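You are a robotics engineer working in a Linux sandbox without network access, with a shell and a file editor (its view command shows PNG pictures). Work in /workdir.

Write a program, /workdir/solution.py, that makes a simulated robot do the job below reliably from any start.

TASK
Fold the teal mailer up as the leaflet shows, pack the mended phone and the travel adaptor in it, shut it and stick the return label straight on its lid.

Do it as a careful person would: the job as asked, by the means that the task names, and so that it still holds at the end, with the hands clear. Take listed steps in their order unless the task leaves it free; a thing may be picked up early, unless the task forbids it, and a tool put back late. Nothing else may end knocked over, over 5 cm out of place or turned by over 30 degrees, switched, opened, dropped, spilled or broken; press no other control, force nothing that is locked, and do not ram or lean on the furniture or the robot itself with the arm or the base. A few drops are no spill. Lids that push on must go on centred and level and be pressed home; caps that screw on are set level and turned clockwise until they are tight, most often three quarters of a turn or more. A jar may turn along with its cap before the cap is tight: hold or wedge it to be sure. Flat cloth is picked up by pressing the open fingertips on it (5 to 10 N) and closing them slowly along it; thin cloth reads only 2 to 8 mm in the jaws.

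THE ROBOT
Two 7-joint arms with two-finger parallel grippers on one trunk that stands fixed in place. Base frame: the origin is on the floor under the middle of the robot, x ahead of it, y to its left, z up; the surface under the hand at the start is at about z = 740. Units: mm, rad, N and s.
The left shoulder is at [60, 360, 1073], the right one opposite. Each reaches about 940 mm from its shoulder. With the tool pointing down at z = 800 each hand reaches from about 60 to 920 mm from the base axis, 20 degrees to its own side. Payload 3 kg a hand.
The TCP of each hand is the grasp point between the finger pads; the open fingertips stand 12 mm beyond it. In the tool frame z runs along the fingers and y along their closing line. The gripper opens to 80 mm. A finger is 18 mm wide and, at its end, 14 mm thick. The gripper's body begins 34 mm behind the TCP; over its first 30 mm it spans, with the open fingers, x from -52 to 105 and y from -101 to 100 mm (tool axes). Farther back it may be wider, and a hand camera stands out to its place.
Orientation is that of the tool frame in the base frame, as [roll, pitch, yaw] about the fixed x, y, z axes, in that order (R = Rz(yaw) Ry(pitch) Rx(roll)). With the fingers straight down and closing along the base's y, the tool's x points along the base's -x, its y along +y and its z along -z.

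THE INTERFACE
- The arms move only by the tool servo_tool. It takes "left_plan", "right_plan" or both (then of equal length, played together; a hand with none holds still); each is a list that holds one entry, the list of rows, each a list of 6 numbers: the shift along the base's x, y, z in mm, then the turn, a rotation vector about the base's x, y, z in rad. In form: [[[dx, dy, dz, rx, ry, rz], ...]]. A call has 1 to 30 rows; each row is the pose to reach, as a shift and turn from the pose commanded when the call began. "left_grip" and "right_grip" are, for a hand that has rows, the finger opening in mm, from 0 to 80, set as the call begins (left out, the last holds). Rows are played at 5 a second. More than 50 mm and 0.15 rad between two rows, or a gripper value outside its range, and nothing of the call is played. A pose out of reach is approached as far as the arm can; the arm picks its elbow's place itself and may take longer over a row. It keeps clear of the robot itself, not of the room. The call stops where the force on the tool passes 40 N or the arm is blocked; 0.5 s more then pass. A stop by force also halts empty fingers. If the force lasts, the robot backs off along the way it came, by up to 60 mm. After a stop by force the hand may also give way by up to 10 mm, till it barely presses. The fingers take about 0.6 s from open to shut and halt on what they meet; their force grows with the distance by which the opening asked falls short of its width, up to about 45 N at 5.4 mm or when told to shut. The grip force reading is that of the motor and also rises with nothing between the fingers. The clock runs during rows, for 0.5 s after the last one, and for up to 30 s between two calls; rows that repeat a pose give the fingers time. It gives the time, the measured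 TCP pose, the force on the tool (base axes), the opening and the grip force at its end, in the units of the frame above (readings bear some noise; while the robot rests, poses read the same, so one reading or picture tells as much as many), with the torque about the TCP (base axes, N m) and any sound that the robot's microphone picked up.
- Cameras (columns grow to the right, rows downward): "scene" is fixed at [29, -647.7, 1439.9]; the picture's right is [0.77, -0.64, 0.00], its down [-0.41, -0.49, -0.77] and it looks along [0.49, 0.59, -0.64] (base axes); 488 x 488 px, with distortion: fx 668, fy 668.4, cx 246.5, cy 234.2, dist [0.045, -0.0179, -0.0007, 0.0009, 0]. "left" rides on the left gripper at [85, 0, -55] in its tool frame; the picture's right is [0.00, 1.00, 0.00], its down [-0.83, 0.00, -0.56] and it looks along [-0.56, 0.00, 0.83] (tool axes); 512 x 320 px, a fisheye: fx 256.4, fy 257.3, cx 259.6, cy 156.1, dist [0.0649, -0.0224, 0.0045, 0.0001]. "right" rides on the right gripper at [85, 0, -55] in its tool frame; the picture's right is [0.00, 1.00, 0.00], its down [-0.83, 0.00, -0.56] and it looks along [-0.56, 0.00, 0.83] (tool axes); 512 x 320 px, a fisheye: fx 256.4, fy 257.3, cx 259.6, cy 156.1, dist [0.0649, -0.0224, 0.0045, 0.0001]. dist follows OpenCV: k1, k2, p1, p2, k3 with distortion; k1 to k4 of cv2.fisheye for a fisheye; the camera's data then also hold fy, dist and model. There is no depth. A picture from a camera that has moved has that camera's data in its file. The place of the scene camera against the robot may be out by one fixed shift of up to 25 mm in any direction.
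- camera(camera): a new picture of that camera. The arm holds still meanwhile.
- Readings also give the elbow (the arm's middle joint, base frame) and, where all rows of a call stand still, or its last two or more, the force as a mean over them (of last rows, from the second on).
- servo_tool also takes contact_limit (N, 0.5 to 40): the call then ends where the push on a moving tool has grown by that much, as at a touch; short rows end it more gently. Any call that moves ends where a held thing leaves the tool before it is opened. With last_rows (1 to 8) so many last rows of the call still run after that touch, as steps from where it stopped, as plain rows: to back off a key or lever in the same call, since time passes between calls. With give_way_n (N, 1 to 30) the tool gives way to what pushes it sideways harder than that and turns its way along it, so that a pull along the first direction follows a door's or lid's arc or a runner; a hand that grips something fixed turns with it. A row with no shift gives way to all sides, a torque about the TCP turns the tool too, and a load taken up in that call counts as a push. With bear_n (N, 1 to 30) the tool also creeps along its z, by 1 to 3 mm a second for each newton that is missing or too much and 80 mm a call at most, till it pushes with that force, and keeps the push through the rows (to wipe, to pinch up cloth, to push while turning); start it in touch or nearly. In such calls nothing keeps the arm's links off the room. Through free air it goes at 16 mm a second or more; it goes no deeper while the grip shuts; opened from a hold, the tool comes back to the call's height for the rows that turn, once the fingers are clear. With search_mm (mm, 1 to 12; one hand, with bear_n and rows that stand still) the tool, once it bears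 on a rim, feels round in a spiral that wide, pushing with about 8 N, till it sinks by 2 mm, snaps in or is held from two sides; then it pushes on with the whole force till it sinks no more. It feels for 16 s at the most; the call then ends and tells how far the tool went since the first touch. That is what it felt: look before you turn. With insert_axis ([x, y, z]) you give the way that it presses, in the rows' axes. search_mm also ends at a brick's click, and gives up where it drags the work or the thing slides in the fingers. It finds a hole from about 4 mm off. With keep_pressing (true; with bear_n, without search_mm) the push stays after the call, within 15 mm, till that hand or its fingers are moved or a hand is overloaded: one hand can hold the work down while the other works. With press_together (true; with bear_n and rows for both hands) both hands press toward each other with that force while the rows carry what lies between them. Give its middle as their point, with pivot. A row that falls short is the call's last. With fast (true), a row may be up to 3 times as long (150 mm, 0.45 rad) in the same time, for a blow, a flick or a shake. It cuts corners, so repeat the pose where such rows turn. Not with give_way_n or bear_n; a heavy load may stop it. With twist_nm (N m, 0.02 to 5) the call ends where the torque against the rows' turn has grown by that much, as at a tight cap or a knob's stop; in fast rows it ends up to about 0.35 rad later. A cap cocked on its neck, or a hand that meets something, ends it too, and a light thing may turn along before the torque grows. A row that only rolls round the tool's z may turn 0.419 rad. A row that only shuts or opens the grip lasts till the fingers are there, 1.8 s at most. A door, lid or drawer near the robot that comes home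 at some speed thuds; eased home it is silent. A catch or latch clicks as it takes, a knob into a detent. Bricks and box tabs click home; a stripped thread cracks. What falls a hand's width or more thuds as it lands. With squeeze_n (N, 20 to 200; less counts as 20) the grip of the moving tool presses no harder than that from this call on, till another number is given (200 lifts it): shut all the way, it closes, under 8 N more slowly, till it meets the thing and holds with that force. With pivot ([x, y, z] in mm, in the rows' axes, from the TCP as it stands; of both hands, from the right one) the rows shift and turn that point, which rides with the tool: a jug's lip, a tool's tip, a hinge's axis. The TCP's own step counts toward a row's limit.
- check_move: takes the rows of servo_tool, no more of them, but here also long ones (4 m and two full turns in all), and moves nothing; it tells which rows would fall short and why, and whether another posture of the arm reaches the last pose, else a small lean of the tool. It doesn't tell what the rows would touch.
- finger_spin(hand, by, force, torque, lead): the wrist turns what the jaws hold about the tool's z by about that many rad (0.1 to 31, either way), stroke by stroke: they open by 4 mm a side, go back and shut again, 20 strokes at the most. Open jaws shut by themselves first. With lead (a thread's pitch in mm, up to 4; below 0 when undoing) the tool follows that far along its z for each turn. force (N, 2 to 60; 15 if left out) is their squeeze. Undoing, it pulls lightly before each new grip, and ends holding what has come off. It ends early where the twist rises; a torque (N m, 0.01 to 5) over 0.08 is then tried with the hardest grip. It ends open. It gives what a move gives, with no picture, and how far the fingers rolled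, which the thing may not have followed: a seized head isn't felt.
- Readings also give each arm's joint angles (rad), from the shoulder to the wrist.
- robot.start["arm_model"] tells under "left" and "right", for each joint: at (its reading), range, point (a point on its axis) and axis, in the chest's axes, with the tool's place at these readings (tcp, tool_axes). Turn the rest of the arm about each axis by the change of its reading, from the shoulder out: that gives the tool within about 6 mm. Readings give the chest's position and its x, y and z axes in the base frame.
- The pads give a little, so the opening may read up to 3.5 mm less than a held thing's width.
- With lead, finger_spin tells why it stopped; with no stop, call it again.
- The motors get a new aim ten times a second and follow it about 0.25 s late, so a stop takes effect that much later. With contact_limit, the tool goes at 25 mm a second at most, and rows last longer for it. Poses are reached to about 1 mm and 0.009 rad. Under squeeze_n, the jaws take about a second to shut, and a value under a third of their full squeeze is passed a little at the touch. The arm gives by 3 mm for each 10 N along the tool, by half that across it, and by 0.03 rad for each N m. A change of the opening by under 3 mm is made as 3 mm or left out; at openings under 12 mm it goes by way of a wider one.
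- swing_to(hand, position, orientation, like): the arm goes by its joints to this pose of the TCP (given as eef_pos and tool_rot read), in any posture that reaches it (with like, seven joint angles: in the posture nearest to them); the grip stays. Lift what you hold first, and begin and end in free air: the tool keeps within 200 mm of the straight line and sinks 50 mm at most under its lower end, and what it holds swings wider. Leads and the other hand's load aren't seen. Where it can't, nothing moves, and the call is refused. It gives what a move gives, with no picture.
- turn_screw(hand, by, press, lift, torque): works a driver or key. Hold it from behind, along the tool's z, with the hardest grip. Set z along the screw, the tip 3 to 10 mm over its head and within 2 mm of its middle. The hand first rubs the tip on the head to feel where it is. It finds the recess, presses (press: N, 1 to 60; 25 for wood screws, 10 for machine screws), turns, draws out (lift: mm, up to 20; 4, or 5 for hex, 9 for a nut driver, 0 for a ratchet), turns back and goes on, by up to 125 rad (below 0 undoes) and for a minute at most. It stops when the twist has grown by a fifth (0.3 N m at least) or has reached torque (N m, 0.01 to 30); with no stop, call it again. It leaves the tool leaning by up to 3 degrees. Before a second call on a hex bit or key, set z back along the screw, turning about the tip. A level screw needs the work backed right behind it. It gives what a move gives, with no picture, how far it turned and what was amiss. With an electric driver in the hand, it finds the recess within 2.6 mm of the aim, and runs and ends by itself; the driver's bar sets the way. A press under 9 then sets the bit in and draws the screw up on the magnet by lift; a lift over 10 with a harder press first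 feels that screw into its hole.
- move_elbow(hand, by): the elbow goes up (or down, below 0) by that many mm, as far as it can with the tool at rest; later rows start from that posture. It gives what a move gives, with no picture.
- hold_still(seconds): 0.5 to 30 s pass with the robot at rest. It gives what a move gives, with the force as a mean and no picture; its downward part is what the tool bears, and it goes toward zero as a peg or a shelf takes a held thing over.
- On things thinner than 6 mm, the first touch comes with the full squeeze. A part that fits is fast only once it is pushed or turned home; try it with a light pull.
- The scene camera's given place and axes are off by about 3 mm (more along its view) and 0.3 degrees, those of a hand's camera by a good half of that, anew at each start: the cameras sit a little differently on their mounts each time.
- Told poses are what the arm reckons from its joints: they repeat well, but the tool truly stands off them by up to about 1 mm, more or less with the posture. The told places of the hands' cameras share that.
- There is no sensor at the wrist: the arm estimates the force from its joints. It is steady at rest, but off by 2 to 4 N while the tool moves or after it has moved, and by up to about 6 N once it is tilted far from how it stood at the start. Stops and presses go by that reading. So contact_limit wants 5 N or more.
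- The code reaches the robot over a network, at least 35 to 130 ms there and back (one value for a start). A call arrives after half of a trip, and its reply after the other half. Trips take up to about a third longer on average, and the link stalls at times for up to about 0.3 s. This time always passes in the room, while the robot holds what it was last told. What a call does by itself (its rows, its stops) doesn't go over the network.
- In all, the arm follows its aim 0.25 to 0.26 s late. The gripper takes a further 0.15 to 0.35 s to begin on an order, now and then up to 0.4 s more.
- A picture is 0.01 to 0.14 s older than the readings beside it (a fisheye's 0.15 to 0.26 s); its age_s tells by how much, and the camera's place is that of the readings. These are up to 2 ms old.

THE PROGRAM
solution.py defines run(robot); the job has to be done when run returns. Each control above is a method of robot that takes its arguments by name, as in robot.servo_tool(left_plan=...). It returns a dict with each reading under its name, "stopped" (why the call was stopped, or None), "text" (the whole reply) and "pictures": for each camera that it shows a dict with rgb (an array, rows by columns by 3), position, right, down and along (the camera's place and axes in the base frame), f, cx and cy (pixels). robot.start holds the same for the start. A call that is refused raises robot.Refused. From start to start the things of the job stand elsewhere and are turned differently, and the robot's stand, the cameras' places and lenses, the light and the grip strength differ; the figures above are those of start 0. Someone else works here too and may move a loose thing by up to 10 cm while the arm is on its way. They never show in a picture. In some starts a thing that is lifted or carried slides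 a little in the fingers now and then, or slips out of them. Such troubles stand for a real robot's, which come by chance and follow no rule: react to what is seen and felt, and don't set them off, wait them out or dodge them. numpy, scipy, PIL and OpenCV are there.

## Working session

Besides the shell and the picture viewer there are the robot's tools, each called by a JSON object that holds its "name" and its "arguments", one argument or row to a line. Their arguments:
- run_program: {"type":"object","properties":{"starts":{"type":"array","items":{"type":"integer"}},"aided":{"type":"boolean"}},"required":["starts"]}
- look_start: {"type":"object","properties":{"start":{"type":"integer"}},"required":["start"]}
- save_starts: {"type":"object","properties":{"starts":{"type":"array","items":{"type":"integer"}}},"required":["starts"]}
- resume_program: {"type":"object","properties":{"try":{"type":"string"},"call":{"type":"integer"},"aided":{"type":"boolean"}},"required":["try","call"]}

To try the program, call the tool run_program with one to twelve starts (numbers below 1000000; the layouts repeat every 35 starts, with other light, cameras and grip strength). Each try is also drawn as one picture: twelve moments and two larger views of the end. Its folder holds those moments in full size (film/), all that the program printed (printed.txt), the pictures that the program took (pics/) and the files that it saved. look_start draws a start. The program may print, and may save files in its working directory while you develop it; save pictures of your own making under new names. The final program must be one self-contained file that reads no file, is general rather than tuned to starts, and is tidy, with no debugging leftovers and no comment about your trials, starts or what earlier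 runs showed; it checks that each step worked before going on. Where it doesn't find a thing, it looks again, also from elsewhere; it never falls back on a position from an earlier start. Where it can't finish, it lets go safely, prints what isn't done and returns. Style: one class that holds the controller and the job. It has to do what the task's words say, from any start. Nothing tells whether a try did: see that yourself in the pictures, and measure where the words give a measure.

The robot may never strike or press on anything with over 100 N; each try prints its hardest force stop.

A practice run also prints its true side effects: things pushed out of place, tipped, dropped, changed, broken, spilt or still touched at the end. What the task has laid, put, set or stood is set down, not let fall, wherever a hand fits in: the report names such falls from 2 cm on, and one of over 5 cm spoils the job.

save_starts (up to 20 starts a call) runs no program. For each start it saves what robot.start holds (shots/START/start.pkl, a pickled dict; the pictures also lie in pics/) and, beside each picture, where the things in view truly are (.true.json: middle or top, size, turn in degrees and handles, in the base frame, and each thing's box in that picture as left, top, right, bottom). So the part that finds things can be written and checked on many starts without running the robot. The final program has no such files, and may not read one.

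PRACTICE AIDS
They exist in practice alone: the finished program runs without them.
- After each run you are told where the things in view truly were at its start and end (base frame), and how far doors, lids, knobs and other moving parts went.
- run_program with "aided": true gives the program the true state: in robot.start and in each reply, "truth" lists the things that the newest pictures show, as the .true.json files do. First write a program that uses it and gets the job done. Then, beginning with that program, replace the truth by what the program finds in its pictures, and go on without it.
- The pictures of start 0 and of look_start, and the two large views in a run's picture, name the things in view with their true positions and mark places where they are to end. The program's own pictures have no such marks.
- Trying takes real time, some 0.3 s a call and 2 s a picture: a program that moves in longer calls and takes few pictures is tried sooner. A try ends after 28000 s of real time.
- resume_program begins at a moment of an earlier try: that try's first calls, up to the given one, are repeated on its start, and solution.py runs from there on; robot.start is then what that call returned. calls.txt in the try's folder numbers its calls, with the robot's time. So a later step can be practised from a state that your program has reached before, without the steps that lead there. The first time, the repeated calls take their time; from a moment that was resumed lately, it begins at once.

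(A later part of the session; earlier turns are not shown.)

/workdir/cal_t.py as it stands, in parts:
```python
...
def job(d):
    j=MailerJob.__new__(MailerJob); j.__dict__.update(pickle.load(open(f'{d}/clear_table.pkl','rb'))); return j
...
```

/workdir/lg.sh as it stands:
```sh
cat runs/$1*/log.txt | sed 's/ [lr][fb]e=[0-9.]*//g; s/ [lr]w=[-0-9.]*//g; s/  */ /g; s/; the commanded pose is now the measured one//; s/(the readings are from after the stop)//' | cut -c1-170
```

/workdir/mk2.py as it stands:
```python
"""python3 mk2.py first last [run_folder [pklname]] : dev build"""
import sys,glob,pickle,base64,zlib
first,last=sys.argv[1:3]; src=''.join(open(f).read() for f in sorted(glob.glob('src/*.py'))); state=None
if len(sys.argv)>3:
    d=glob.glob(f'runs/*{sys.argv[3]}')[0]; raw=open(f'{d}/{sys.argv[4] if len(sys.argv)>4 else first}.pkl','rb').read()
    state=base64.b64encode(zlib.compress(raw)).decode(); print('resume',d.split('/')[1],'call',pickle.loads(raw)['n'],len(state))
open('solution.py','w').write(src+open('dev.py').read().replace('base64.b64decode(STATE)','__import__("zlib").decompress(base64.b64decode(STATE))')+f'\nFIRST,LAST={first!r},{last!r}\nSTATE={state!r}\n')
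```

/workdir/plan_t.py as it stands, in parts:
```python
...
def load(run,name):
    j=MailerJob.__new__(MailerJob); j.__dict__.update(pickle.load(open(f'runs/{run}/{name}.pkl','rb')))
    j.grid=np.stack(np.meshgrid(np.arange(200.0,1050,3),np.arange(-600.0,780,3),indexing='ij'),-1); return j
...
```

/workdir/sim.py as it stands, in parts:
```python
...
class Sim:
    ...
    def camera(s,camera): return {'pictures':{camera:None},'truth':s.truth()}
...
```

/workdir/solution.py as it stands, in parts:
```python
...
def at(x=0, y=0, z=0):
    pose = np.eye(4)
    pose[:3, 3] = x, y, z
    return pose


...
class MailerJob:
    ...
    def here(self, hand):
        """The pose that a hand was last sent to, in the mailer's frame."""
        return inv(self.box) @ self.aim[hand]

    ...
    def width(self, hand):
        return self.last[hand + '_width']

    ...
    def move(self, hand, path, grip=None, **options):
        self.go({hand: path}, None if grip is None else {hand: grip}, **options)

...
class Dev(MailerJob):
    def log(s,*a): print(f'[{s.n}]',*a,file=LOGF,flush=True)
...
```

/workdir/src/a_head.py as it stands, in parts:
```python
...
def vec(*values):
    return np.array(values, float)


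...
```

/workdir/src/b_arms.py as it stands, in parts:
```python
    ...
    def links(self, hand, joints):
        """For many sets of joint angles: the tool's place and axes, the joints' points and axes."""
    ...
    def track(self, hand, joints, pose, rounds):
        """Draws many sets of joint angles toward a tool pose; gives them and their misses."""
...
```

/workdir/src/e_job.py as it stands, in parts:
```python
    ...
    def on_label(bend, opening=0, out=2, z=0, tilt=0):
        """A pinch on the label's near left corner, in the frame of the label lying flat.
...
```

```bash
cd /workdir && cat > exp.py <<'E'

def experiment(s):
    h='right'; P=s.here(h); n=0
    def J(g,**k): s.move(h,P,g,hold=4,**k); return '%.1f/%.0f'%(s.width(h),s.last[h+'_grasp_force'])
    def check():
        J(24); s.move(h,P@at(z=-10),step=5); s.robot.camera(camera='right'); t=s.th['teal mailer']; s.move(h,P,step=5)
        return ('IN' if s.th['teal mailer front wall']['now']>60 else 'OUT') if t['centre'][2]>744 else ''
    for k in range(45):
        a=J(0,squeeze_n=200); b=J(0,squeeze_n=20); c=check(); o=[]
        while c and len(o)<8:
            g=(2,0,3.5)[n%3]; n+=1; r=J(g); c2=check(); o+=[f'{g}:{r}',c2 or 'freed']
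            if not c2: break
        s.log(a,b,c,*o)
E
python3 mk2.py experiment experiment 123_start4 fold_front && cat exp.py >> solution.py
```

```text
resume 123_start4 call 90 262120
```

{"name": "resume_program", "arguments": {
  "try": "123_start4",
  "call": 106,
  "aided": true
}}

```text
start 4: the program ran to its end; ended at 535 s after 285 calls; force stops 0; side effects: none; picture: runs/126_start4/film.png
truly, at the start (base frame, mm): teal mailer middle [480.0, 81.0, 741.0], turned -129.0 degrees; mended phone middle [618.0, 473.0, 748.0], turned 143.0 degrees; teal mailer inside top [483.0, 79.0, 743.0], turned -129.0 degrees; travel adaptor middle [518.0, 350.0, 751.0], turned -72.0 degrees; return label middle [418.0, -293.0, 815.0], turned -128.0 degrees; teal mailer left inner wall middle [598.0, 229.0, 741.0], turned to -0.0 degrees (shut 90.0, open 0.0); teal mailer left front ear middle [483.0, 216.0, 741.0], turned to -0.0 degrees (shut 90.0, open 0.0); teal mailer left wall top middle [576.0, 202.0, 741.0], turned to -0.0 degrees (shut 90.0, open 0.0); teal mailer left outer wall middle [555.0, 175.0, 741.0], turned to -0.0 degrees (shut 90.0, open 0.0); teal mailer right lid wing middle [546.0, -99.0, 741.0], turned to 0.0 degrees (shut 90.0, open 0.0); teal mailer right back ear middle [476.0, -54.0, 741.0], turned to 0.0 degrees (shut 90.0, open 0.0); teal mailer lid middle [608.0, -21.0, 741.0], turned to -0.0 degrees (shut 90.0, open 0.0); label feeder middle [457.0, -324.0, 777.0], turned -128.0 degrees; teal mailer tuck flap middle [669.0, -70.0, 741.0], turned to -0.0 degrees (shut 90.0, open 0.0); teal mailer back wall middle [545.0, 30.0, 741.0], turned to -0.0 degrees (shut 90.0, open 0.0); teal mailer left back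 ear middle [611.0, 115.0, 741.0], turned to 0.0 degrees (shut 90.0, open 0.0)
truly, at the end (base frame, mm): teal mailer middle [480.0, 79.0, 742.0], turned -89.0 degrees; mended phone middle [800.0, 487.0, 748.0], turned 0.0 degrees; teal mailer inside top [484.0, 79.0, 743.0], turned -89.0 degrees; travel adaptor middle [698.0, 528.0, 751.0], turned 0.0 degrees; return label middle [418.0, -293.0, 815.0], turned -128.0 degrees; teal mailer front wall middle [414.0, 78.0, 769.0], turned to 61.5 degrees (shut 90.0, open 0.0); teal mailer right front ear middle [416.0, -29.0, 768.0], turned to 0.9 degrees (shut 90.0, open 0.0); teal mailer right outer wall middle [481.0, -41.0, 742.0], turned to 0.1 degrees (shut 90.0, open 0.0); teal mailer right wall top middle [482.0, -76.0, 742.0], turned to -0.0 degrees (shut 90.0, open 0.0); teal mailer left front ear middle [414.0, 186.0, 768.0], turned to 0.9 degrees (shut 90.0, open 0.0); teal mailer right inner wall middle [482.0, -110.0, 742.0], turned to 0.0 degrees (shut 90.0, open 0.0); teal mailer back wall middle [564.0, 80.0, 742.0], turned to -0.0 degrees (shut 90.0, open 0.0); teal mailer right back ear middle [563.0, -28.0, 742.0], turned to 0.7 degrees (shut 90.0, open 0.0); teal mailer left outer wall middle [479.0, 199.0, 742.0], turned to 0.0 degrees (shut 90.0, open 0.0); teal mailer left wall top middle [479.0, 234.0, 742.0], turned to -0.0 degrees (shut 90.0, open 0.0); teal mailer left back ear middle [561.0, 187.0, 742.0], turned to 0.8 degrees (shut 90.0, open 0.0)
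truly, parts that move: teal mailer left inner wall turns from 90 (shut) to 0 (open) degrees: -0 at the start, -0 to -0 on the way, -0 at the end; teal mailer left front ear turns from 90 (shut) to 0 (open) degrees: -0 at the start, -0 to 0.9 on the way, 0.9 at the end; teal mailer left wall top turns from 90 (shut) to 0 (open) degrees: -0 at the start, -0 to -0 on the way, -0 at the end; teal mailer left outer wall turns from 90 (shut) to 0 (open) degrees: -0 at the start, -0 to 0.3 on the way, 0 at the end; teal mailer right lid wing turns from 90 (shut) to 0 (open) degrees: 0 at the start, 0 to 0 on the way, 0 at the end; teal mailer right back ear turns from 90 (shut) to 0 (open) degrees: 0 at the start, 0 to 0.8 on the way, 0.7 at the end; teal mailer lid turns from 90 (shut) to 0 (open) degrees: -0 at the start, -0 to -0 on the way, -0 at the end; teal mailer tuck flap turns from 90 (shut) to 0 (open) degrees: -0 at the start, -0 to -0 on the way, -0 at the end
The mailer is folded, packed, shut and labelled.
```

```bash
cd /workdir && sh lg.sh 126 | grep -v '#' | cut -d' ' -f2- | sort | uniq -c
```

```text
      3 2.5/40 2.5/20 
      1 2.5/40 2.5/21 
      1 2.5/40 2.5/21 IN 0:3.0/20 freed
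      1 2.5/40 2.5/21 IN 2:3.5/6 freed
      1 2.5/40 2.5/21 IN 3.5:3.0/2 freed
      6 2.5/40 2.8/20 
      1 2.8/39 3.0/20 
     23 2.8/40 3.0/20 
      8 2.8/40 3.0/21 
```

```bash
cd /workdir && cat > po_t.py <<'E'
from cal_t import *
for r in ('123_start14','123_start27','123_start22','123_start9','123_start19'):
    d='runs/'+r; j=job(d); m=pickle.load(open(sorted(glob.glob(d+'/see_[45]*_label.pkl')+glob.glob(d+'/see_6*_label.pkl'))[1],'rb')); j.last=m['views'][0][2]
    q=vec(*j.last['right_joint angles']); fr=m['things']['label']@at(z=75.3)
    q2=j.track('right',q[None],fr@j.on_label(0,26,24,-5),10)[0]
    for qq in (q[None],q2):
        P=j.links('right',qq)[2][0]; print(r[4:],qq[0].round(2).tolist(),P[3].round(),P[4].round(),P[6].round())
print(np.array(j.arm_model['right']['range']).T.tolist())
import json
L=[]
for f in glob.glob('shots/*/pics/*true.json')+glob.glob('shots/*/*true.json'):
    s=int(f.split('/')[1])%35
    for t in (lambda x: x if isinstance(x,list) else x.get('things',[]))(json.load(open(f))):
        if t['name']=='return label': L.append((s,*map(int,t['centre'][:2]),int(t['yaw'])))
L=sorted({l[0]:l for l in L}.values(),key=lambda l:l[1]); print(len(L),L[:16]); pickle.dump(L,open('v/labels.pkl','wb'))
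E
python3 po_t.py
```

```text
start14 [1.08, -0.34, -1.28, 2.88, -2.82, 0.39, 0.92] [  91. -470. 1379.] [ 319. -407. 1066.] [ 340. -354.  939.]
start14 [1.78, -0.23, -1.9, 2.83, -2.98, 0.5, 1.19] [ 157. -440. 1374.] [ 334. -387. 1028.] [ 345. -354.  894.]
start27 [0.13, -0.09, 0.16, 2.82, -2.65, 0.34, 1.3] [ 112. -340. 1395.] [ 333. -279. 1076.] [ 341. -255.  940.]
start27 [0.15, 0.09, 0.16, 2.78, -2.72, 0.49, 1.39] [ 168. -331. 1380.] [ 339. -271. 1031.] [ 345. -255.  894.]
start22 [0.39, 0.01, -0.35, 2.7, 2.76, 0.31, 1.82] [ 146. -355. 1388.] [ 382. -347. 1075.] [ 395. -366.  938.]
start22 [0.4, 0.17, -0.35, 2.67, 2.79, 0.45, 1.81] [ 192. -335. 1371.] [ 388. -346. 1031.] [ 401. -364.  894.]
start9 [-0.33, 0.28, 0.5, 2.41, -1.83, 0.56, 0.76] [ 221. -373. 1357.] [ 465. -295. 1059.] [ 519. -253.  939.]
start9 [-0.31, 0.42, 0.48, 2.35, -1.96, 0.63, 0.87] [ 257. -383. 1332.] [ 476. -294. 1018.] [ 524. -256.  894.]
start19 [-1.27, 0.82, 1.35, 2.66, -2.44, 0.6, 0.18] [ 208. -569. 1276.] [ 389. -323. 1029.] [ 416. -221.  939.]
start19 [-1.14, 0.91, 1.19, 2.61, -2.58, 0.67, 0.22] [ 241. -573. 1242.] [ 397. -318.  987.] [ 422. -219.  894.]
[[-2.86234, -1.72788, -2.86234, 0.10472, -2.86234, -0.57596, -3.64774], [2.86234, 1.72788, 2.86234, 3.03687, 2.86234, 3.12414, 2.07694]]
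35 [(0, 414, -383, -66), (4, 418, -293, -128), (31, 439, -282, -62), (13, 440, -259, -101), (10, 452, -420, -63), (14, 458, -390, -90), (27, 460, -287, -88), (17, 475, -165, -80), (21, 478, -394, -60), (22, 519, -379, -78), (32, 521, -281, -114), (11, 524, -244, -108), (28, 537, -401, -51), (26, 538, -380, -90), (19, 540, -216, -70), (33, 546, -275, -81)]
```

```bash
cd /workdir && wc -l src/*.py && cat src/a_head.py src/b_arms.py
```

```text
  177 src/a_head.py
  204 src/b_arms.py
  281 src/c_eyes.py
  358 src/d_scene.py
  662 src/e_job.py
 1682 total
"""Folds the teal mailer, packs the phone and the adaptor, shuts it and sticks the label on.

Lengths are in mm and angles in degrees. Poses are 4 x 4 matrices. The mailer's own frame has
its origin on the table under the middle of its base, x to its right and y toward its lid.
"""
from contextlib import suppress
from heapq import heappop, heappush
from itertools import product
from types import SimpleNamespace

import cv2
import numpy as np
from numpy.linalg import inv, norm
from scipy.ndimage import map_coordinates
from scipy.spatial.transform import Rotation

SIDE = {'left': -1, 'right': 1}
OTHER = {'left': 'right', 'right': 'left'}


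def vec(*values):
    return np.array(values, float)


def sind(angle):
    return np.sin(np.radians(angle))


def cosd(angle):
    return np.cos(np.radians(angle))


def wrap(angle):
    return (angle + 180) % 360 - 180


def at(x=0, y=0, z=0):
    pose = np.eye(4)
    pose[:3, 3] = x, y, z
    return pose


def turn(rotation_vector):
    pose = np.eye(4)
    pose[:3, :3] = cv2.Rodrigues(np.radians(vec(*rotation_vector)))[0]
    return pose


def rx(angle):
    return turn((angle, 0, 0))


def ry(angle):
    return turn((0, angle, 0))


def rz(angle):
    return turn((0, 0, angle))


def flat(x, y, yaw):
    return at(x, y) @ rz(yaw)


def yaw_of(pose):
    return np.degrees(np.arctan2(pose[..., 1, 0], pose[..., 0, 0]))


def apply(pose, points):
    """Carries 2D or 3D points by a pose, or by a stack of poses."""
    n = np.shape(points)[-1]
    moved = points @ np.swapaxes(pose[..., :n, :n], -1, -2)
    return moved + (pose[:n, 3] if pose.ndim == 2 else pose[:, None, :n, 3])


def step_to(a, b):
    """The shift and the turn (a rotation vector in rad) that lead from pose a to pose b."""
    spin = Rotation.from_matrix(b[:3, :3] @ a[:3, :3].T).as_rotvec()
    return np.r_[b[:3, 3] - a[:3, 3], spin]


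def between(a, b, share):
    step = step_to(a, b) * share
    pose = turn(np.degrees(step[3:])) @ a
    pose[:3, 3] = a[:3, 3] + step[:3]
    return pose


def tool(camera, tilt=0):
    """Fingers down with the camera toward this azimuth; tilt raises the view to that side."""
    return rz(camera - 180) @ ry(tilt) @ np.diag([-1.0, 1, -1, 1])


def put(point, attitude, spot=(0, 0, 12)):
    """The tool pose that brings a spot of the hand (the fingertips) to a point."""
    return at(*point[:3]) @ attitude @ at(*-vec(*spot))


def mirror(pose, side):
    """A tool pose at the mailer's right, or its mirror image at the left."""
    return np.diag([side, 1, 1, 1.0]) @ pose @ np.diag([1, side, 1, 1.0])


def loop(corners, step=6):
    """Points along a polygon, counterclockwise."""
    corners = np.array(corners, float)
    if cv2.contourArea(corners.astype(np.float32), True) < 0:
        corners = corners[::-1]
    return np.vstack([np.linspace(a, b, int(norm(b - a) / step) + 2)[:-1]
                      for a, b in zip(corners, np.roll(corners, -1, 0))])


def rect(x0, x1, y0, y1):
    return [(x0, y0), (x1, y0), (x1, y1), (x0, y1)]


def rounded(hx, hy, r):
    return [((hx - r) * np.sign(cosd(q + 45)) + r * cosd(q + a),
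             (hy - r) * np.sign(sind(q + 45)) + r * sind(q + a))
            for q in range(0, 360, 90) for a in (0, 45, 90)]


def raised(points, z):
    return np.c_[points, np.full(len(points), z)]


def gap(points, pose, half):
    """How far points lie outside a rectangle on the table (below 0 inside it)."""
    q = np.abs(apply(inv(pose), points)) - half
    return norm(np.maximum(q, 0), axis=-1) + np.minimum(q.max(-1), 0)


def blank_panels():
    """Each panel of the blank: its parent, a point and the axis of its crease, its outline."""
    def both(half):
        return half + [(-x, y) for x, y in half[::-1]]

    ear = [(84.9, 54.7), (129, 54.7), (132.4, 58), (132.4, 97), (106.5, 111.3), (84.9, 113)]
    wing = [(76.9, 117), (85, 118), (100, 126), (115, 141), (130, 160), (130, 189), (76.9, 206)]
    inner = [(158.1, -48.5), (219.5, -45.5), (219.5, 45.5), (158.1, 48.5)]
    panels = {
        'base': (None, (0, 0), (0, 0), rect(-88.3, 88.3, -51.5, 51.5)),
        'front': ('base', (0, -51.5), (-1, 0),
                  both([(85, -51.5), (85, -114), (11, -114), (8, -106), (2, -103)])),
        'back': ('base', (0, 51.5), (1, 0), rect(-85, 85, 51.5, 114.5)),
        'lid': ('back', (0, 114.5), (1, 0), rect(-77, 77, 114.5, 214.1)),
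        'flap': ('lid', (0, 214.1), (1, 0),
                 both([(71.5, 214.1), (71.5, 245), (68, 257), (59, 266.5), (46, 270)]))}
    for hand, side in SIDE.items():
        for name, parent, crease, outline in (
                ('front ear', 'front', 84.9, np.multiply(ear, (1, -1))),
                ('back ear', 'back', 84.9, ear),
                ('wing', 'lid', 76.9, wing),
                ('outer', 'base', 88.3, rect(88.3, 151.3, -53, 53)),
                ('top', hand + ' outer', 151.3, rect(151.3, 158.1, -48.5, 48.5)),
                ('inner', hand + ' top', 158.1, inner)):
            panels[f'{hand} {name}'] = (parent, (side * crease, 0), (0, -side),
                                        np.multiply(outline, (side, 1)))
    return {name: (parent, vec(*point, 0), vec(*axis, 0), loop(outline))
            for name, (parent, point, axis, outline) in panels.items()}


PANELS = blank_panels()
BLANK = np.vstack([panel[3] for panel in PANELS.values()])
# The outline of a hand and its camera, seen along the fingers.
HAND = [(-28, -102), (28, -102), (28, -20), (107, -20), (107, 20), (28, 20), (28, 102), (-28, 102)]
# The loose things: half sizes, corner radius, height of the top, and the colour they show by.
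THINGS = {'phone': (vec(28.5, 60), 8, 16, 'orange'),
          'adaptor': (vec(21, 23), 4, 22, 'bright'),
          'label': (vec(44, 32), 1, 75.3, 'bright')}


class Trouble(Exception):
    """A step did not work."""


class MailerJob:
    """Controls the robot and does the job."""

    TABLE = 740
    CELL = 3

    def __init__(self, robot):
        self.robot = robot
        self.last = robot.start
        self.arm_model = robot.start.get('arm_model')
        self.chest = at(*robot.start['chest position'])
        self.chest[:3, :3] = np.transpose(robot.start['chest axes'])
        self.aim = {hand: self.pose(hand) for hand in SIDE}
        self.mount = {hand: np.eye(4) for hand in SIDE}
        self.grid = np.stack(np.meshgrid(np.arange(200.0, 1050, self.CELL),
                                         np.arange(-600.0, 780, self.CELL), indexing='ij'), -1)
        self.box = at(z=self.TABLE)
        self.folds = {}
        self.things = {}
        self.travel_height = 950
        self.clicked = False
        self.clamp_height = None
        self.holder = None

    # ---------------------------------------------------------------- moving

    def pose(self, hand):
        pose = at(*self.last[hand + '_eef_pos'])
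        pose[:3, :3] = Rotation.from_euler('xyz', self.last[hand + '_tool_rot']).as_matrix()
        return pose

    def here(self, hand):
        """The pose that a hand was last sent to, in the mailer's frame."""
        return inv(self.box) @ self.aim[hand]

    def force(self, hand):
        return vec(*self.last[hand + '_ft_force'])

    def width(self, hand):
        return self.last[hand + '_width']

    def rows_along(self, paths, step, turn_step):
        """Cuts the hands' paths into rows that keep in step and slow down at the end."""
        count = max(len(path) for path in paths.values())
        paths = {hand: [self.aim[hand]] + path + path[-1:] * (count - len(path))
                 for hand, path in paths.items()}
        legs = np.array([[step_to(a, b) for a, b in zip(path, path[1:])]
                         for path in paths.values()])
        lengths = norm(legs[..., :3], axis=2).max(0)
        angles = np.degrees(norm(legs[..., 3:], axis=2).max(0))
        cost = np.maximum(np.maximum(lengths / step, angles / turn_step), 1e-6)
        marks = np.r_[0, np.cumsum(cost)]
        tail = vec(0, 0.12, 0.42, 1.02) if lengths[-1] / cost[-1] > 12 else vec(0)
        tail = marks[-1] - tail[tail < marks[-1]][::-1]
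        rows = []
        for mark in np.r_[np.linspace(0, tail[0], int(tail[0] - 1e-6) + 2)[1:-1], tail]:
            leg = min(np.searchsorted(marks, mark, 'right') - 1, count - 1)
            rows.append({hand: between(path[leg], path[leg + 1], (mark - marks[leg]) / cost[leg])
                         for hand, path in paths.items()})
        return rows

    def go(self, paths, grips=None, step=45, turn_step=8, hold=0, frame=None, load=False,
           slack=4, **options):
        """Moves hands through poses (in the mailer's frame unless another is given).

        With load, the call's stop for a thing that has left the jaws raises Trouble; so does an
        end more than slack short of the last pose.
        """
        frame = self.box if frame is None else frame
        paths = {hand: list(frame @ np.reshape(path, (-1, 4, 4))) for hand, path in paths.items()}
        rows = self.rows_along(paths, step, turn_step)
        rows += rows[-1:] * hold
        restarts = 0
        while rows:
            count = 20 if len(rows) > 30 else len(rows)
            plans = {hand: np.array([step_to(self.aim[hand], row[hand]) for row in rows[:count]])
                     for hand in paths}
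            far = np.max([norm(plan[:, 3:], axis=1) for plan in plans.values()], 0) > 2.9
            count = max(far.argmax(), 1) if far.any() else count
            self.last = self.robot.servo_tool(
                **{hand + '_plan': [plan[:count].tolist()] for hand, plan in plans.items()},
                **{hand + '_grip': grip for hand, grip in (grips or {}).items()}, **options)
            stopped, short = self.last['stopped'], 'out of reach' in self.last['text']
            self.clicked |= 'click' in self.last['text']
            for hand in paths:
                astray = stopped or short or 'bear_n' in options
                self.aim[hand] = self.pose(hand) if astray else rows[count - 1][hand]
            misses = [max(norm(step_to(self.aim[hand], row[hand]) * vec(1, 1, 1, 90, 90, 90))
                          for hand in paths) for row in rows[:count]]
            if stopped and 'held thing' in stopped and not load and restarts < 4:
                restarts, count = restarts + 1, np.argmin(misses)
            elif stopped and 'contact_limit' in options:
                return
            elif stopped or (short and misses[-1] > slack):
                raise Trouble(stopped or 'a pose is out of reach')
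            rows = rows[count:]

    def move(self, hand, path, grip=None, **options):
        self.go({hand: path}, None if grip is None else {hand: grip}, **options)

    def jaws(self, hand, grip, hold=3):
        self.move(hand, self.here(hand), grip, hold=hold)

    def lift(self, hand, by, grip=None, **options):
        self.move(hand, at(z=by) @ self.here(hand), grip, **options)

    def withdraw(self, hand, by):
        self.move(hand, self.here(hand) @ at(z=-by))

    def rise(self, hand, height):
        if self.aim[hand][2, 3] < height - 1:
            self.lift(hand, height - self.aim[hand][2, 3])

    # ---------------------------------------------------------------- postures

    def links(self, hand, joints):
        """For many sets of joint angles: the tool's place and axes, the joints' points and axes."""
        model, points, axes = self.arm_model[hand], [], []
        chain = np.tile(self.chest, (len(joints), 1, 1))
        for angle, rest, point, axis in zip(joints.T, model['at'], np.array(model['point']),
                                            np.array(model['axis'])):
            points.append(chain[:, :3, :3] @ point + chain[:, :3, 3])
            axes.append(chain[:, :3, :3] @ axis)
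            link = np.tile(np.eye(4), (len(joints), 1, 1))
            link[:, :3, :3] = Rotation.from_rotvec(np.outer(angle - rest, axis)).as_matrix()
            link[:, :3, 3] = point - link[:, :3, :3] @ point
            chain = chain @ link
        return (chain[:, :3, :3] @ model['tcp'] + chain[:, :3, 3],
                chain[:, :3, :3] @ np.transpose(model['tool_axes']),
                np.stack(points, 1), np.stack(axes, 1))

    def track(self, hand, joints, pose, rounds):
        """Draws many sets of joint angles toward a tool pose; gives them and their misses."""
        for _ in range(rounds):
            place, attitude, points, axes = self.links(hand, joints)
            miss = np.c_[(pose[:3, 3] - place) / 400,
                         Rotation.from_matrix(pose[:3, :3] @ attitude.swapaxes(1, 2)).as_rotvec()]
            effect = np.concatenate([np.cross(axes, place[:, None] - points) / 400, axes], 2)
            damped = effect.swapaxes(1, 2) @ effect + 1e-3 * np.eye(6)
            change = (effect @ np.linalg.solve(damped, miss[..., None]))[..., 0]
            joints = joints + change / np.maximum(1, np.abs(change).max(1, keepdims=True) / 0.4)
        return joints, norm(miss, axis=1)

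    def arm_balls(self, hand, joints):
        """Middles of balls along an arm from its elbow to its hand."""
        place, attitude, points, axes = self.links(hand, joints)
        elbow, wrist, along = points[:, 3], points[:, 4], attitude[:, :, 2]
        return np.stack([elbow, (elbow + wrist) / 2, (elbow + 3 * wrist) / 4, wrist,
                         wrist - 70 * axes[:, 5], wrist - 45 * axes[:, 5] + (elbow - wrist) / 3,
                         place - 235 * along, place - 150 * along], 1)

    def posture_for(self, hand, path):
        """The joint angles from which an arm follows a path best, and their score.

        They keep off the joints' ends, the other arm and the table, with the elbow outside.
        """
        low, high = np.transpose(self.arm_model[hand]['range'])
        now = vec(*self.last[hand + '_joint angles'])
        scatter = np.random.default_rng(0).normal(0, 1, (150, 7)) * (1, 0.6, 1, 0.2, 0.9, 0.5, 1.6)
        joints = np.vstack([now, vec(0.3, 0.2, 0.1, 2.2, 0, 0.7, -0.7) + scatter])
        joints = self.track(hand, joints, path[0], 30)[0]
        first = joints = (joints - (low + high) / 2 + np.pi) % (2 * np.pi) - np.pi + (low + high) / 2
        other = self.arm_balls(OTHER[hand], np.array([self.last[OTHER[hand] + '_joint angles']]))[0]
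        margin, outside, free = (np.full(len(joints), enough) for enough in (0.4, 330.0, 60.0))
        for a, b in zip(path[:1] + path, path):
            step = step_to(a, b)
            count = int(max(norm(step[:3]) / 40, np.degrees(norm(step[3:])) / 8)) + 1
            for k in range(count):
                joints, miss = self.track(hand, joints, between(a, b, (k + 1) / count), 3)
                balls = self.arm_balls(hand, joints)
                room = np.minimum(joints - low - 0.35 * np.eye(7)[3], high - joints).min(1)
                margin = np.minimum(margin, room - 20 * np.maximum(miss - 0.005, 0))
                sideways = -SIDE[hand] * balls[:, 0, 1]
                outside = np.min([outside, sideways, 880 - sideways, balls[:, 0, 2] - 850], 0)
                free = np.min([free, norm(balls[:, :, None] - other, axis=3).min((1, 2)) - 110,
                               balls[:, :6, 2].min(1) - self.TABLE - 65], 0)
        score = margin + outside / 600 + free / 100 - 0.03 * norm(first - now, axis=1)
        return first[score.argmax()], score.max()

    def reach(self, hand, path, grip=None, height=None, frame=None):
        """Takes a hand from above to the first pose of a path, in a posture that suits all of it."""
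        height = height or self.travel_height
        path = list((self.box if frame is None else frame) @ np.array(path))
        top = at(z=max(height - path[0][2, 3], 0)) @ path[0]
        self.rise(hand, height)
        for out in (0, 100, 200, 50, 150):
            stage = at(0, -SIDE[hand] * out, out / 4) @ top
            posture, _ = self.posture_for(hand, [stage, top] + path)
            try:
                self.last = self.robot.swing_to(
                    hand=hand, position=stage[:3, 3].tolist(), like=posture.tolist(),
                    orientation=Rotation.from_matrix(stage[:3, :3]).as_euler('xyz').tolist())
            except self.robot.Refused:
                continue
            self.aim[hand] = self.pose(hand)
            if self.last['stopped']:
                raise Trouble(self.last['stopped'])
            break
        self.move(hand, [top, path[0]], grip, frame=np.eye(4))

    def home(self, hand):
        """Puts a hand out of the way on its own side."""
        y = self.box[1, 3] / 2 - SIDE[hand] * 300
        self.reach(hand, [at(540, y, 980) @ tool(180)], frame=np.eye(4))
```

```bash
cd /workdir && cat src/e_job.py | head -430
```

```text
    # ---------------------------------------------------------------- holding the mailer

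    def look(self, hand, **changes):
        """Measures the mailer with a free hand's camera, from that hand's side.

        Folds that have just been made are given as (likely angle, doubt); side_ is that side.
        """
        changes = {name.replace('side_', hand + '_').replace('_', ' '): value
                   for name, value in changes.items()}
        for place in (at(115, 15, 240), at(130, 50, 280), at(100, -10, 260)):
            self.reach(hand, [mirror(place @ tool(0, 8), SIDE[hand])], 80)
            if self.measure([self.picture(hand)], changes):
                return
        raise Trouble('the mailer does not look as it should')

    def demand(self, name, low, high):
        if not low <= self.folds[name] <= high:
            raise Trouble(f'the {name} panel stands at {self.folds[name]:.0f} degrees')

    def check_pinch(self, hand, low=1.2, high=5.5):
        if not low < self.width(hand) < high:
            raise Trouble(f'the {hand} hand has missed the card')

    def pin(self, hand, pose, force):
        """Presses the card onto the table with shut fingertips."""
        self.reach(hand, [at(z=9) @ pose], 0)
        free = self.force(hand)[2]
        self.move(hand, at(z=-1.5) @ pose, step=3)
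        deeper = np.clip((force - self.force(hand)[2] + free) / 3, 0, 5)
        self.move(hand, at(z=-1.5 - deeper) @ pose, step=1.5)

    @staticmethod
    def on_front(x, angle, up, camera=0, lean=0):
        """A grip on the front wall at that angle, x toward the left and up from its crease."""
        return (at(0, -51.5, 1.5) @ rz(180) @ rx(angle) @ at(x, up) @ rx(-90) @ ry(lean)
                @ tool(camera))

    def front_grip(self, hand, x, lean, up=46, angle=90):
        return mirror(self.on_front(x, angle, up, lean=lean), -SIDE[hand])

    def hold_front(self, hand, x=58, lean=17, up=46, then=()):
        """Sees to it that this hand, and it alone, pinches the front wall from above."""
        if self.holder == hand:
            return
        leaning = self.folds['front'] < 78
        grip = self.front_grip(hand, x, lean, up, 90 - 2 * leaning)
        wide = at(y=-14 * leaning) @ grip
        self.reach(hand, [at(z=50) @ wide, grip, *then], 66 if leaning else 38)
        self.move(hand, at(z=-4) @ wide, step=20)
        self.move(hand, [at(z=-2) @ wide, at(z=-1) @ grip], 0, step=5, hold=2)
        self.check_pinch(hand)
        self.let_go(OTHER[hand])
        self.holder, self.folds['front'] = hand, 90

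    def release(self, hand, opening):
        """Opens from a hard pinch. Card can cling to a pad then; a second pinch frees it."""
        for grip in (14, 0, opening):
            self.jaws(hand, grip)

    def let_go(self, hand):
        if self.holder == hand:
            self.holder = None
            self.release(hand, 30)
            self.move(hand, [at(0, -8, 30) @ self.here(hand), at(0, -40, 70) @ self.here(hand)])

    def shift_to(self, x, y):
        """The motion, in its own frame, that sets the mailer square at a place."""
        return inv(self.box) @ at(x, y, self.TABLE) @ rz(-90)

    def drag(self, hand, y):
        shift = self.shift_to(530, y)
        self.move(hand, shift @ self.here(hand), step=20, load=True)
        self.box = self.box @ shift

    @staticmethod
    def prod(hand, x, y, z, front=0, out=0):
        """Fingertips at a point on that hand's side, leaning to the front and outward."""
        return mirror(put((x, y, z), ry(out) @ rx(front) @ tool(270)), SIDE[hand])

    # ---------------------------------------------------------------- folding

    def fold_front(self):
        """Takes the front wall where it reaches over the edge and creases it."""
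        hand = 'right'

        def grip(angle):
            return self.on_front(-50, angle, 47, 180)

        def under(out, z):
            return put((50, -114 - out, 1.5 + z), at(*-grip(50)[:3, 3]) @ grip(50), (0, 22, -10))

        self.pin('left', put((-70, 10, 0), tool(0, 30), (-9, 0, 12)), 16)
        self.reach(hand, [under(45, 60), under(45, -7), grip(50), grip(115)], 44)
        self.move(hand, [under(45, -7), under(2, -7)], step=20)
        self.move(hand, grip(50), step=10)
        self.jaws(hand, 0)
        self.check_pinch(hand)
        self.home('left')
        self.move(hand, [grip(a) for a in range(49, 125, 5)], turn_step=6)
        self.move(hand, [grip(a) for a in range(120, 79, -10)])
        self.move(hand, at(y=50) @ grip(80))
        self.box = self.box @ at(y=50)
        self.move(hand, [grip(73), grip(66)])
        self.release(hand, 30)
        self.withdraw(hand, 60)
        self.look(hand, front=(56, 12))
        self.demand('front', 35, 90)

    def fold_back(self):
        """Tips the base up about the back wall's crease while the lid stays on the table."""
        hand, other = 'right', 'left'

        def grip(tip, angle, y=0, z=-2):
            return (at(0, y + 51.5, z + 1.5) @ rx(-tip) @ at(0, -51.5, -1.5)
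                    @ self.front_grip(hand, 64, 20, angle=angle))

        swing = [grip(*way) for way in ((10, 84, 2), (20, 78, 2), (32, 68, 3), (45, 57, 3),
                                        (58, 46, 4), (70, 36, 4), (82, 26, 4), (95, 15, 4),
                                        (108, 5, 4))]
        press = [grip(*way) for way in ((118, 1, 14), (128, 0, 22), (139, 0, 29))]
        shift = self.shift_to(max(self.edge - 30, 430), self.left_line)
        self.hold_front(hand, 64, 20, then=shift @ np.array([grip(0, 84)] + swing + press))
        self.move(hand, shift @ grip(0, 84, 0, 0), step=25, load=True)
        self.box = self.box @ shift
        self.pin(other, mirror(put((45, 195, 0), rx(-12) @ tool(0, -20), (9, 0, 12)), -1), 20)
        self.move(hand, swing, step=12, turn_step=6, load=True)
        self.lift(other, 20)
        self.move(other, [at(*way) @ self.here(other) for way in ((-60, 30, 10), (-140, 30, 100))])
        self.home(other)
        self.move(hand, press, step=12, turn_step=6, load=True, slack=35)
        self.last = self.robot.hold_still(seconds=9)
        self.box = self.box @ at(y=25)
        down = [grip(tip, 90 - 0.75 * tip, 0, 8) for tip in range(72, -1, -12)]
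        self.move(hand, [grip(130, 4), grip(115, 12), grip(100, 20), grip(85, 29, 0, 3)] + down[:4],
                  step=20, load=True)
        shift = self.shift_to(530, self.left_line)
        self.move(hand, shift @ np.array(down[4:] + [grip(0, 91, 0, -1)]), step=25, load=True)
        self.box = self.box @ shift
        self.look(other, back=(69, 10), lid=(0, 8))
        self.demand('back', 50, 95)

    def fold_ears(self, hand):
        """Turns both ears of a side in, and pushes them on till they stay."""
        def pinch(end, angle):
            crease = at(0, 51.5 * end, 1.5) @ rx(-2 * (end > 0)) @ at(84.9) @ rz(-end * angle)
            attitude = ry(36) @ tool(0) if end > 0 else ry(3) @ tool(180)
            return mirror(crease @ put((34, 0, 30), attitude), SIDE[hand])

        def push(end, x, z=28):
            return self.prod(hand, x, 3 + 24 * end, z, 12, 20)

        for end, above, opening in ((-1, at(z=55), 30), (1, at(SIDE[hand] * 55, 0, 40), 46)):
            if self.folds[hand + (' back ear' if end > 0 else ' front ear')] > 55:
                continue
            self.reach(hand, [above @ pinch(end, 0)] + [pinch(end, a) for a in (0, 45, 90)]
                       + [push(end, 41)], opening)
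            self.move(hand, pinch(end, 0), step=15)
            self.jaws(hand, 0)
            self.check_pinch(hand)
            self.move(hand, [pinch(end, angle) for angle in range(10, 91, 10)], turn_step=6)
            self.release(hand, 26)
            self.move(hand, [push(end, 72), push(end, 41)], step=8, hold=25)
            self.move(hand, [push(end, 74), push(end, 90, 85)], step=20)
        self.look(hand, side_front_ear=(83, 5), side_back_ear=(82, 5))
        self.demand(hand + ' front ear', 55, 110)
        self.demand(hand + ' back ear', 55, 110)

    def left_ears(self):
        self.hold_front('right', 64, 20)
        self.fold_ears('left')

    def right_ears(self):
        self.hold_front('left')
        self.rise('right', 950)
        self.drag('left', self.right_line)
        self.look('right')
        self.fold_ears('right')

    def raise_side(self, hand):
        """Lifts the mailer a little, slips the fingers under its side flap and creases it up."""
        other, held = OTHER[hand], self.here(OTHER[hand])

        def tips(*ways):
            return [mirror(put(way, rx(40) @ tool(90)), SIDE[hand]) for way in ways]

        if self.folds[hand + ' outer'] > 25:
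            return
        self.reach(hand, tips((194, -70, 70), (191, -20, 30), (125, -30, 94)), 0, 900)
        self.go({hand: tips((194, -70, 32)), other: at(0, 15, 62) @ held}, step=15)
        self.move(hand, tips((194, -15, 30), (192, -15, 38)), step=15)
        self.go({hand: tips((190, -30, 42)), other: held}, step=15)
        self.move(hand, tips((183, -30, 52), (168, -30, 68), (148, -30, 84), (125, -30, 94),
                             (104, -30, 96)), step=15, hold=20)
        self.move(hand, tips((131, -30, 96), (165, -30, 80), (175, -85, 80), (175, -85, 150)),
                  step=25)
        self.jaws(other, 8)
        self.jaws(other, 0)
        self.check_pinch(other)
        self.look(hand, side_outer=(45, 10), side_top=(0, 8))
        self.demand(hand + ' outer', 25, 80)

    def raise_right(self):
        self.hold_front('left')
        self.raise_side('right')

    def clamp_left(self):
        """Gathers the front and back walls upright in the left jaws and presses the mailer down."""
        hand, bear = 'left', dict(bear_n=20, insert_axis=[0, 0, -1])

        def wedge(angle, roll):
            corner = apply(at(-88, 51.5, 1.5) @ rx(angle - 90), vec(0, -38, 50.8))
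            return put(corner, rx(-roll) @ mirror(ry(78) @ tool(180), -1), (-9, -45, 0))

        self.hold_front('right', 35, 0)
        self.look(hand)
        self.reach(hand, [at(-50, 0, 8) @ wedge(64, 16), at(z=8) @ wedge(64, 16), wedge(90, 0)], 62)
        self.move(hand, at(z=7) @ wedge(64, 16), step=15)
        self.move(hand, [wedge(a, 16) for a in range(64, 91, 2)] + [wedge(90, 0)],
                  step=3, turn_step=3, hold=3, **bear)
        self.move(hand, at(0, 3, -1.5) @ self.here(hand), 46, hold=6, keep_pressing=True, **bear)
        self.let_go('right')
        self.look('right', back=(89, 4))
        self.demand('back', 82, 97)
        self.clamp_height = self.pose('left')[2, 3]

    def roll_side(self, hand):
        """Rolls a side flap over the ears and down inside them."""
        def push(x, z, out):
            return self.prod(hand, x, -10, z, 4, out)

        def curl(x, z, out):
            return push(x, z, out) @ at(y=-27 * SIDE[hand])

        over = [curl(*way) for way in ((71, 93, 25), (63, 79, 25), (57, 68, 23), (52, 56, 15),
                                       (50, 42, 7))] + [self.prod(hand, 76, -10, 28)]
        self.reach(hand, [push(225, 45, 35), push(135, 97, 22)] + over, 0)
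        self.move(hand, [push(195, 55, 35), push(165, 80, 28), push(135, 95, 22), push(112, 95, 22)],
                  step=15)
        self.jaws(hand, 40)
        self.clicked = False
        self.move(hand, over[:-1], step=6, turn_step=4, contact_limit=16)
        if self.last['stopped']:
            self.move(hand, over[1], step=6, turn_step=4)
            if hand == 'right':
                self.ease_clamp()
            self.move(hand, over[2:-1], step=6, turn_step=4)
        self.move(hand, over[-1], step=6, turn_step=4)
        self.move(hand, self.prod(hand, 82, -10, 27), 24, step=2, hold=3)
        self.pinch_wall(hand)

    def pinch_wall(self, hand):
        """Squeezes a side wall flat. Its tab scrapes over the base, so that can take several goes."""
        for _ in range(6):
            self.move(hand, self.prod(hand, 84.5, -10, 23), step=2, hold=1)
            self.jaws(hand, 0, 4)
            if self.width(hand) < 11.5:
                break
            self.jaws(hand, 26)
        self.check_pinch(hand, 6, 14)

    def seat_tab(self, hand):
        """Presses a wall's tab home with the palm; jaws that just fit keep it over its slot."""
        def press(z, grip=None, step=1.5):
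            with suppress(Trouble):
                self.move(hand, self.prod(hand, 84.5, -10, z), grip, step=step, hold=4)

        for opening, step in ((9.5, 8), (9.2, 10), (8.5, 11), (9.8, 12), (7.5, 12), (6, 12)):
            press(23, 14)
            press(13)
            press(21, step=3)
            press(21, opening)
            press(11)
            if not self.clicked:
                press(-6, step=step)
                press(12)
            press(23, 16, 3)
            if self.clicked:
                self.lift(hand, 69, 30)
                self.folds.update({f'{hand} {name}': 90 for name in
                                   ('outer', 'top', 'inner', 'front ear', 'back ear')}, back=90)
                return
            self.pinch_wall(hand)
        raise Trouble(f'the {hand} tab does not click home')

    def ease_clamp(self):
        """Lets the front and back walls lean out a little, so that the side wall fits between."""
        height = self.clamp_height + 2.3
        if self.pose('left')[2, 3] < height - 1:
            self.lift('left', max(self.force('left')[2], 0) / 3, hold=2)
            for _ in range(2):
                self.lift('left', height - self.pose('left')[2, 3], hold=2)
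            self.aim['left'] = self.pose('left')

    def roll_right(self):
        self.roll_side('right')
        self.ease_clamp()
        self.seat_tab('right')
        clamp = self.here('left')
        self.move('left', at(0, -3, 3) @ clamp, 58, hold=3)
        self.move('left', [at(-30, -3, 12) @ clamp, at(-60, -3, 60) @ clamp])
        self.home('left')
        self.look('right', side_outer=(90, 8), side_inner=(90, 8))
        self.demand('right outer', 84, 96)

    def raise_left(self):
        self.hold_front('right', up=50)
        self.drag('right', self.left_line)
        self.raise_side('left')

    def roll_left(self):
        self.roll_side('left')
        self.seat_tab('left')
        self.look('left', side_outer=(90, 8), side_inner=(90, 8))
        self.demand('left outer', 84, 96)

    # ---------------------------------------------------------------- packing

    def open_lid(self):
        """Bends the lid back with the hand's body, to make room for packing."""
        def tips(*ways):
            return [put((-40, y, z), ry(-8) @ tool(180)) for y, z in ways]

        self.hold_front('right', up=50)
        self.reach('left', tips((-62, 76), (10, 76), (10, 28)), 0)
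        self.move('left', tips((-20, 76), (10, 70), (10, 28)), step=10, hold=20)
        self.move('left', tips((10, 70), (-10, 110)), step=15)
        self.look('left', lid=(-44, 10))
        self.demand('lid', -80, -25)

    def pack(self, name, grips, way, base):
        """Carries a thing into the box and sees that it lies there, base above the table."""
        way = [at(-170, 0, 50) @ way[0], at(z=60) @ way[0]] + way
        self.carry_thing(name, grips, lambda grip: list(self.box @ np.array(way)))
        self.look('left', lid=(-46, 10))
        for place in (at(-70, -10, 170), at(-40, -20, 190), at(-90, -25, 160)):
            self.reach('left', [place @ tool(180, 5)], 80)
            seen = self.find_thing(name, [self.picture('left')], base,
                                   gap(self.grid, self.box, vec(80, 50)) < 0)
            if seen is not None:
                self.things[name] = seen
                return
        raise Trouble(f'the {name} is not to be seen in the box')

    def pack_phone(self):
        grip = put((-47, 0, 6), ry(-12) @ tool(180))
        self.pack('phone', [rz(a) @ grip for a in (90, 270)],
                  [put((x, 0, z), ry(4) @ tool(180)) for x, z in ((-72, 88), (-50, 74), (-50, 37))], 3)

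    def pack_adaptor(self):
        self.pack('adaptor', [put((0, 0, 13), tool(a)) for a in range(0, 360, 90)],
                  [put((-35, 11, z), tool(180)) for z in (85, 50, 33)], 19)

    # ---------------------------------------------------------------- shutting

    @staticmethod
    def lid(angle):
        """The lid's frame (y up the lid, z out of its inside), 0 upright and 90 shut."""
        return at(0, 51.5, 64.5) @ rx(90 + angle)

    def fold_wing(self, hand, leaning):
        """Sweeps a wing over with one finger from behind and squeezes it onto the lid."""
        crease = at(76.9, 58) @ rz(-90)
        attitude = self.lid(-4) @ crease @ rz(18) @ rx(-90) @ tool(180)
        attitude[:3, 3] = 0
        finger = (0, np.sign(attitude[:3, 1] @ self.lid(-4)[:3, 2]) * 35, 12)

        def tip(angle, out, ahead):
            return mirror(put(apply(self.lid(angle) @ crease, vec(0, out, ahead)), attitude, finger),
                          SIDE[hand])

        path = [tip(leaning, 75, -16), tip(leaning, 33, -16), tip((leaning - 4) / 2, 33, -5)]
        path += [tip(-4, *way) for way in ((33, 5), (24, 22), (8, 32), (-8, 33), (-22, 30))]
        if self.folds[hand + ' wing'] > 55:
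            return
        self.reach(hand, path, 56)
        self.move(hand, path[1:4], step=12)
        self.move(hand, path[4:], step=8)
        self.move(hand, tip(-4, -22, 33), 0, hold=40)
        self.jaws(hand, 64)
        self.withdraw(hand, 70)
        self.look(hand, side_wing=(100, 8), lid=(-22, 10))
        self.demand(hand + ' wing', 55, 130)

    def square_wing(self, hand):
        """Pinches a wing square to the lid."""
        pinch = self.prod(hand, 77, 52, 133, 12)
        self.reach(hand, [at(0, -8, 40) @ pinch, pinch], 44)
        self.move(hand, pinch, step=15)
        self.move(hand, pinch, 0, hold=3)
        self.check_pinch(hand)
        self.jaws(hand, 44)
        self.move(hand, at(0, -8, 40) @ pinch, step=15)
        self.folds[hand + ' wing'] = 90

    def left_wing(self):
        self.hold_front('right', up=50)
        self.fold_wing('left', -52)
        self.square_wing('left')

    def right_wing(self):
        if self.holder != 'left':
            self.let_go('right')
            self.home('right')
            self.look('left', lid=(-24, 10))
            self.hold_front('left', 35, 0, 53)
        self.fold_wing('right', -35)

    def hold_side(self):
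        """Changes to a hold on the left wall, out of the way of the lid and its flap."""
        hand = 'left'
        self.let_go('right')
        self.home('right')
        self.let_go(hand)
        self.look(hand, lid=(-22, 10))
        grip = self.prod(hand, 85, -24, 42, 25)
        self.reach(hand, [at(z=45) @ grip, grip], 28)
        self.move(hand, grip, step=10)
        self.jaws(hand, 0)
        self.check_pinch(hand, 6, 14)
        self.square_wing('right')

    def fold_flap(self):
        hand = 'right'

        def grip(lid, flap, up=45):
            return (self.lid(lid) @ at(25, 99.6) @ rx(flap) @ at(y=up) @ rx(-90) @ ry(20) @ tool(0))

        bend = [grip(-20 - 0.4 * flap, flap) for flap in range(0, 121, 15)]
        self.reach(hand, [grip(-18, 8, 90), grip(-18, 8)] + bend, 64)
        self.move(hand, grip(-20, 4), step=15)
```

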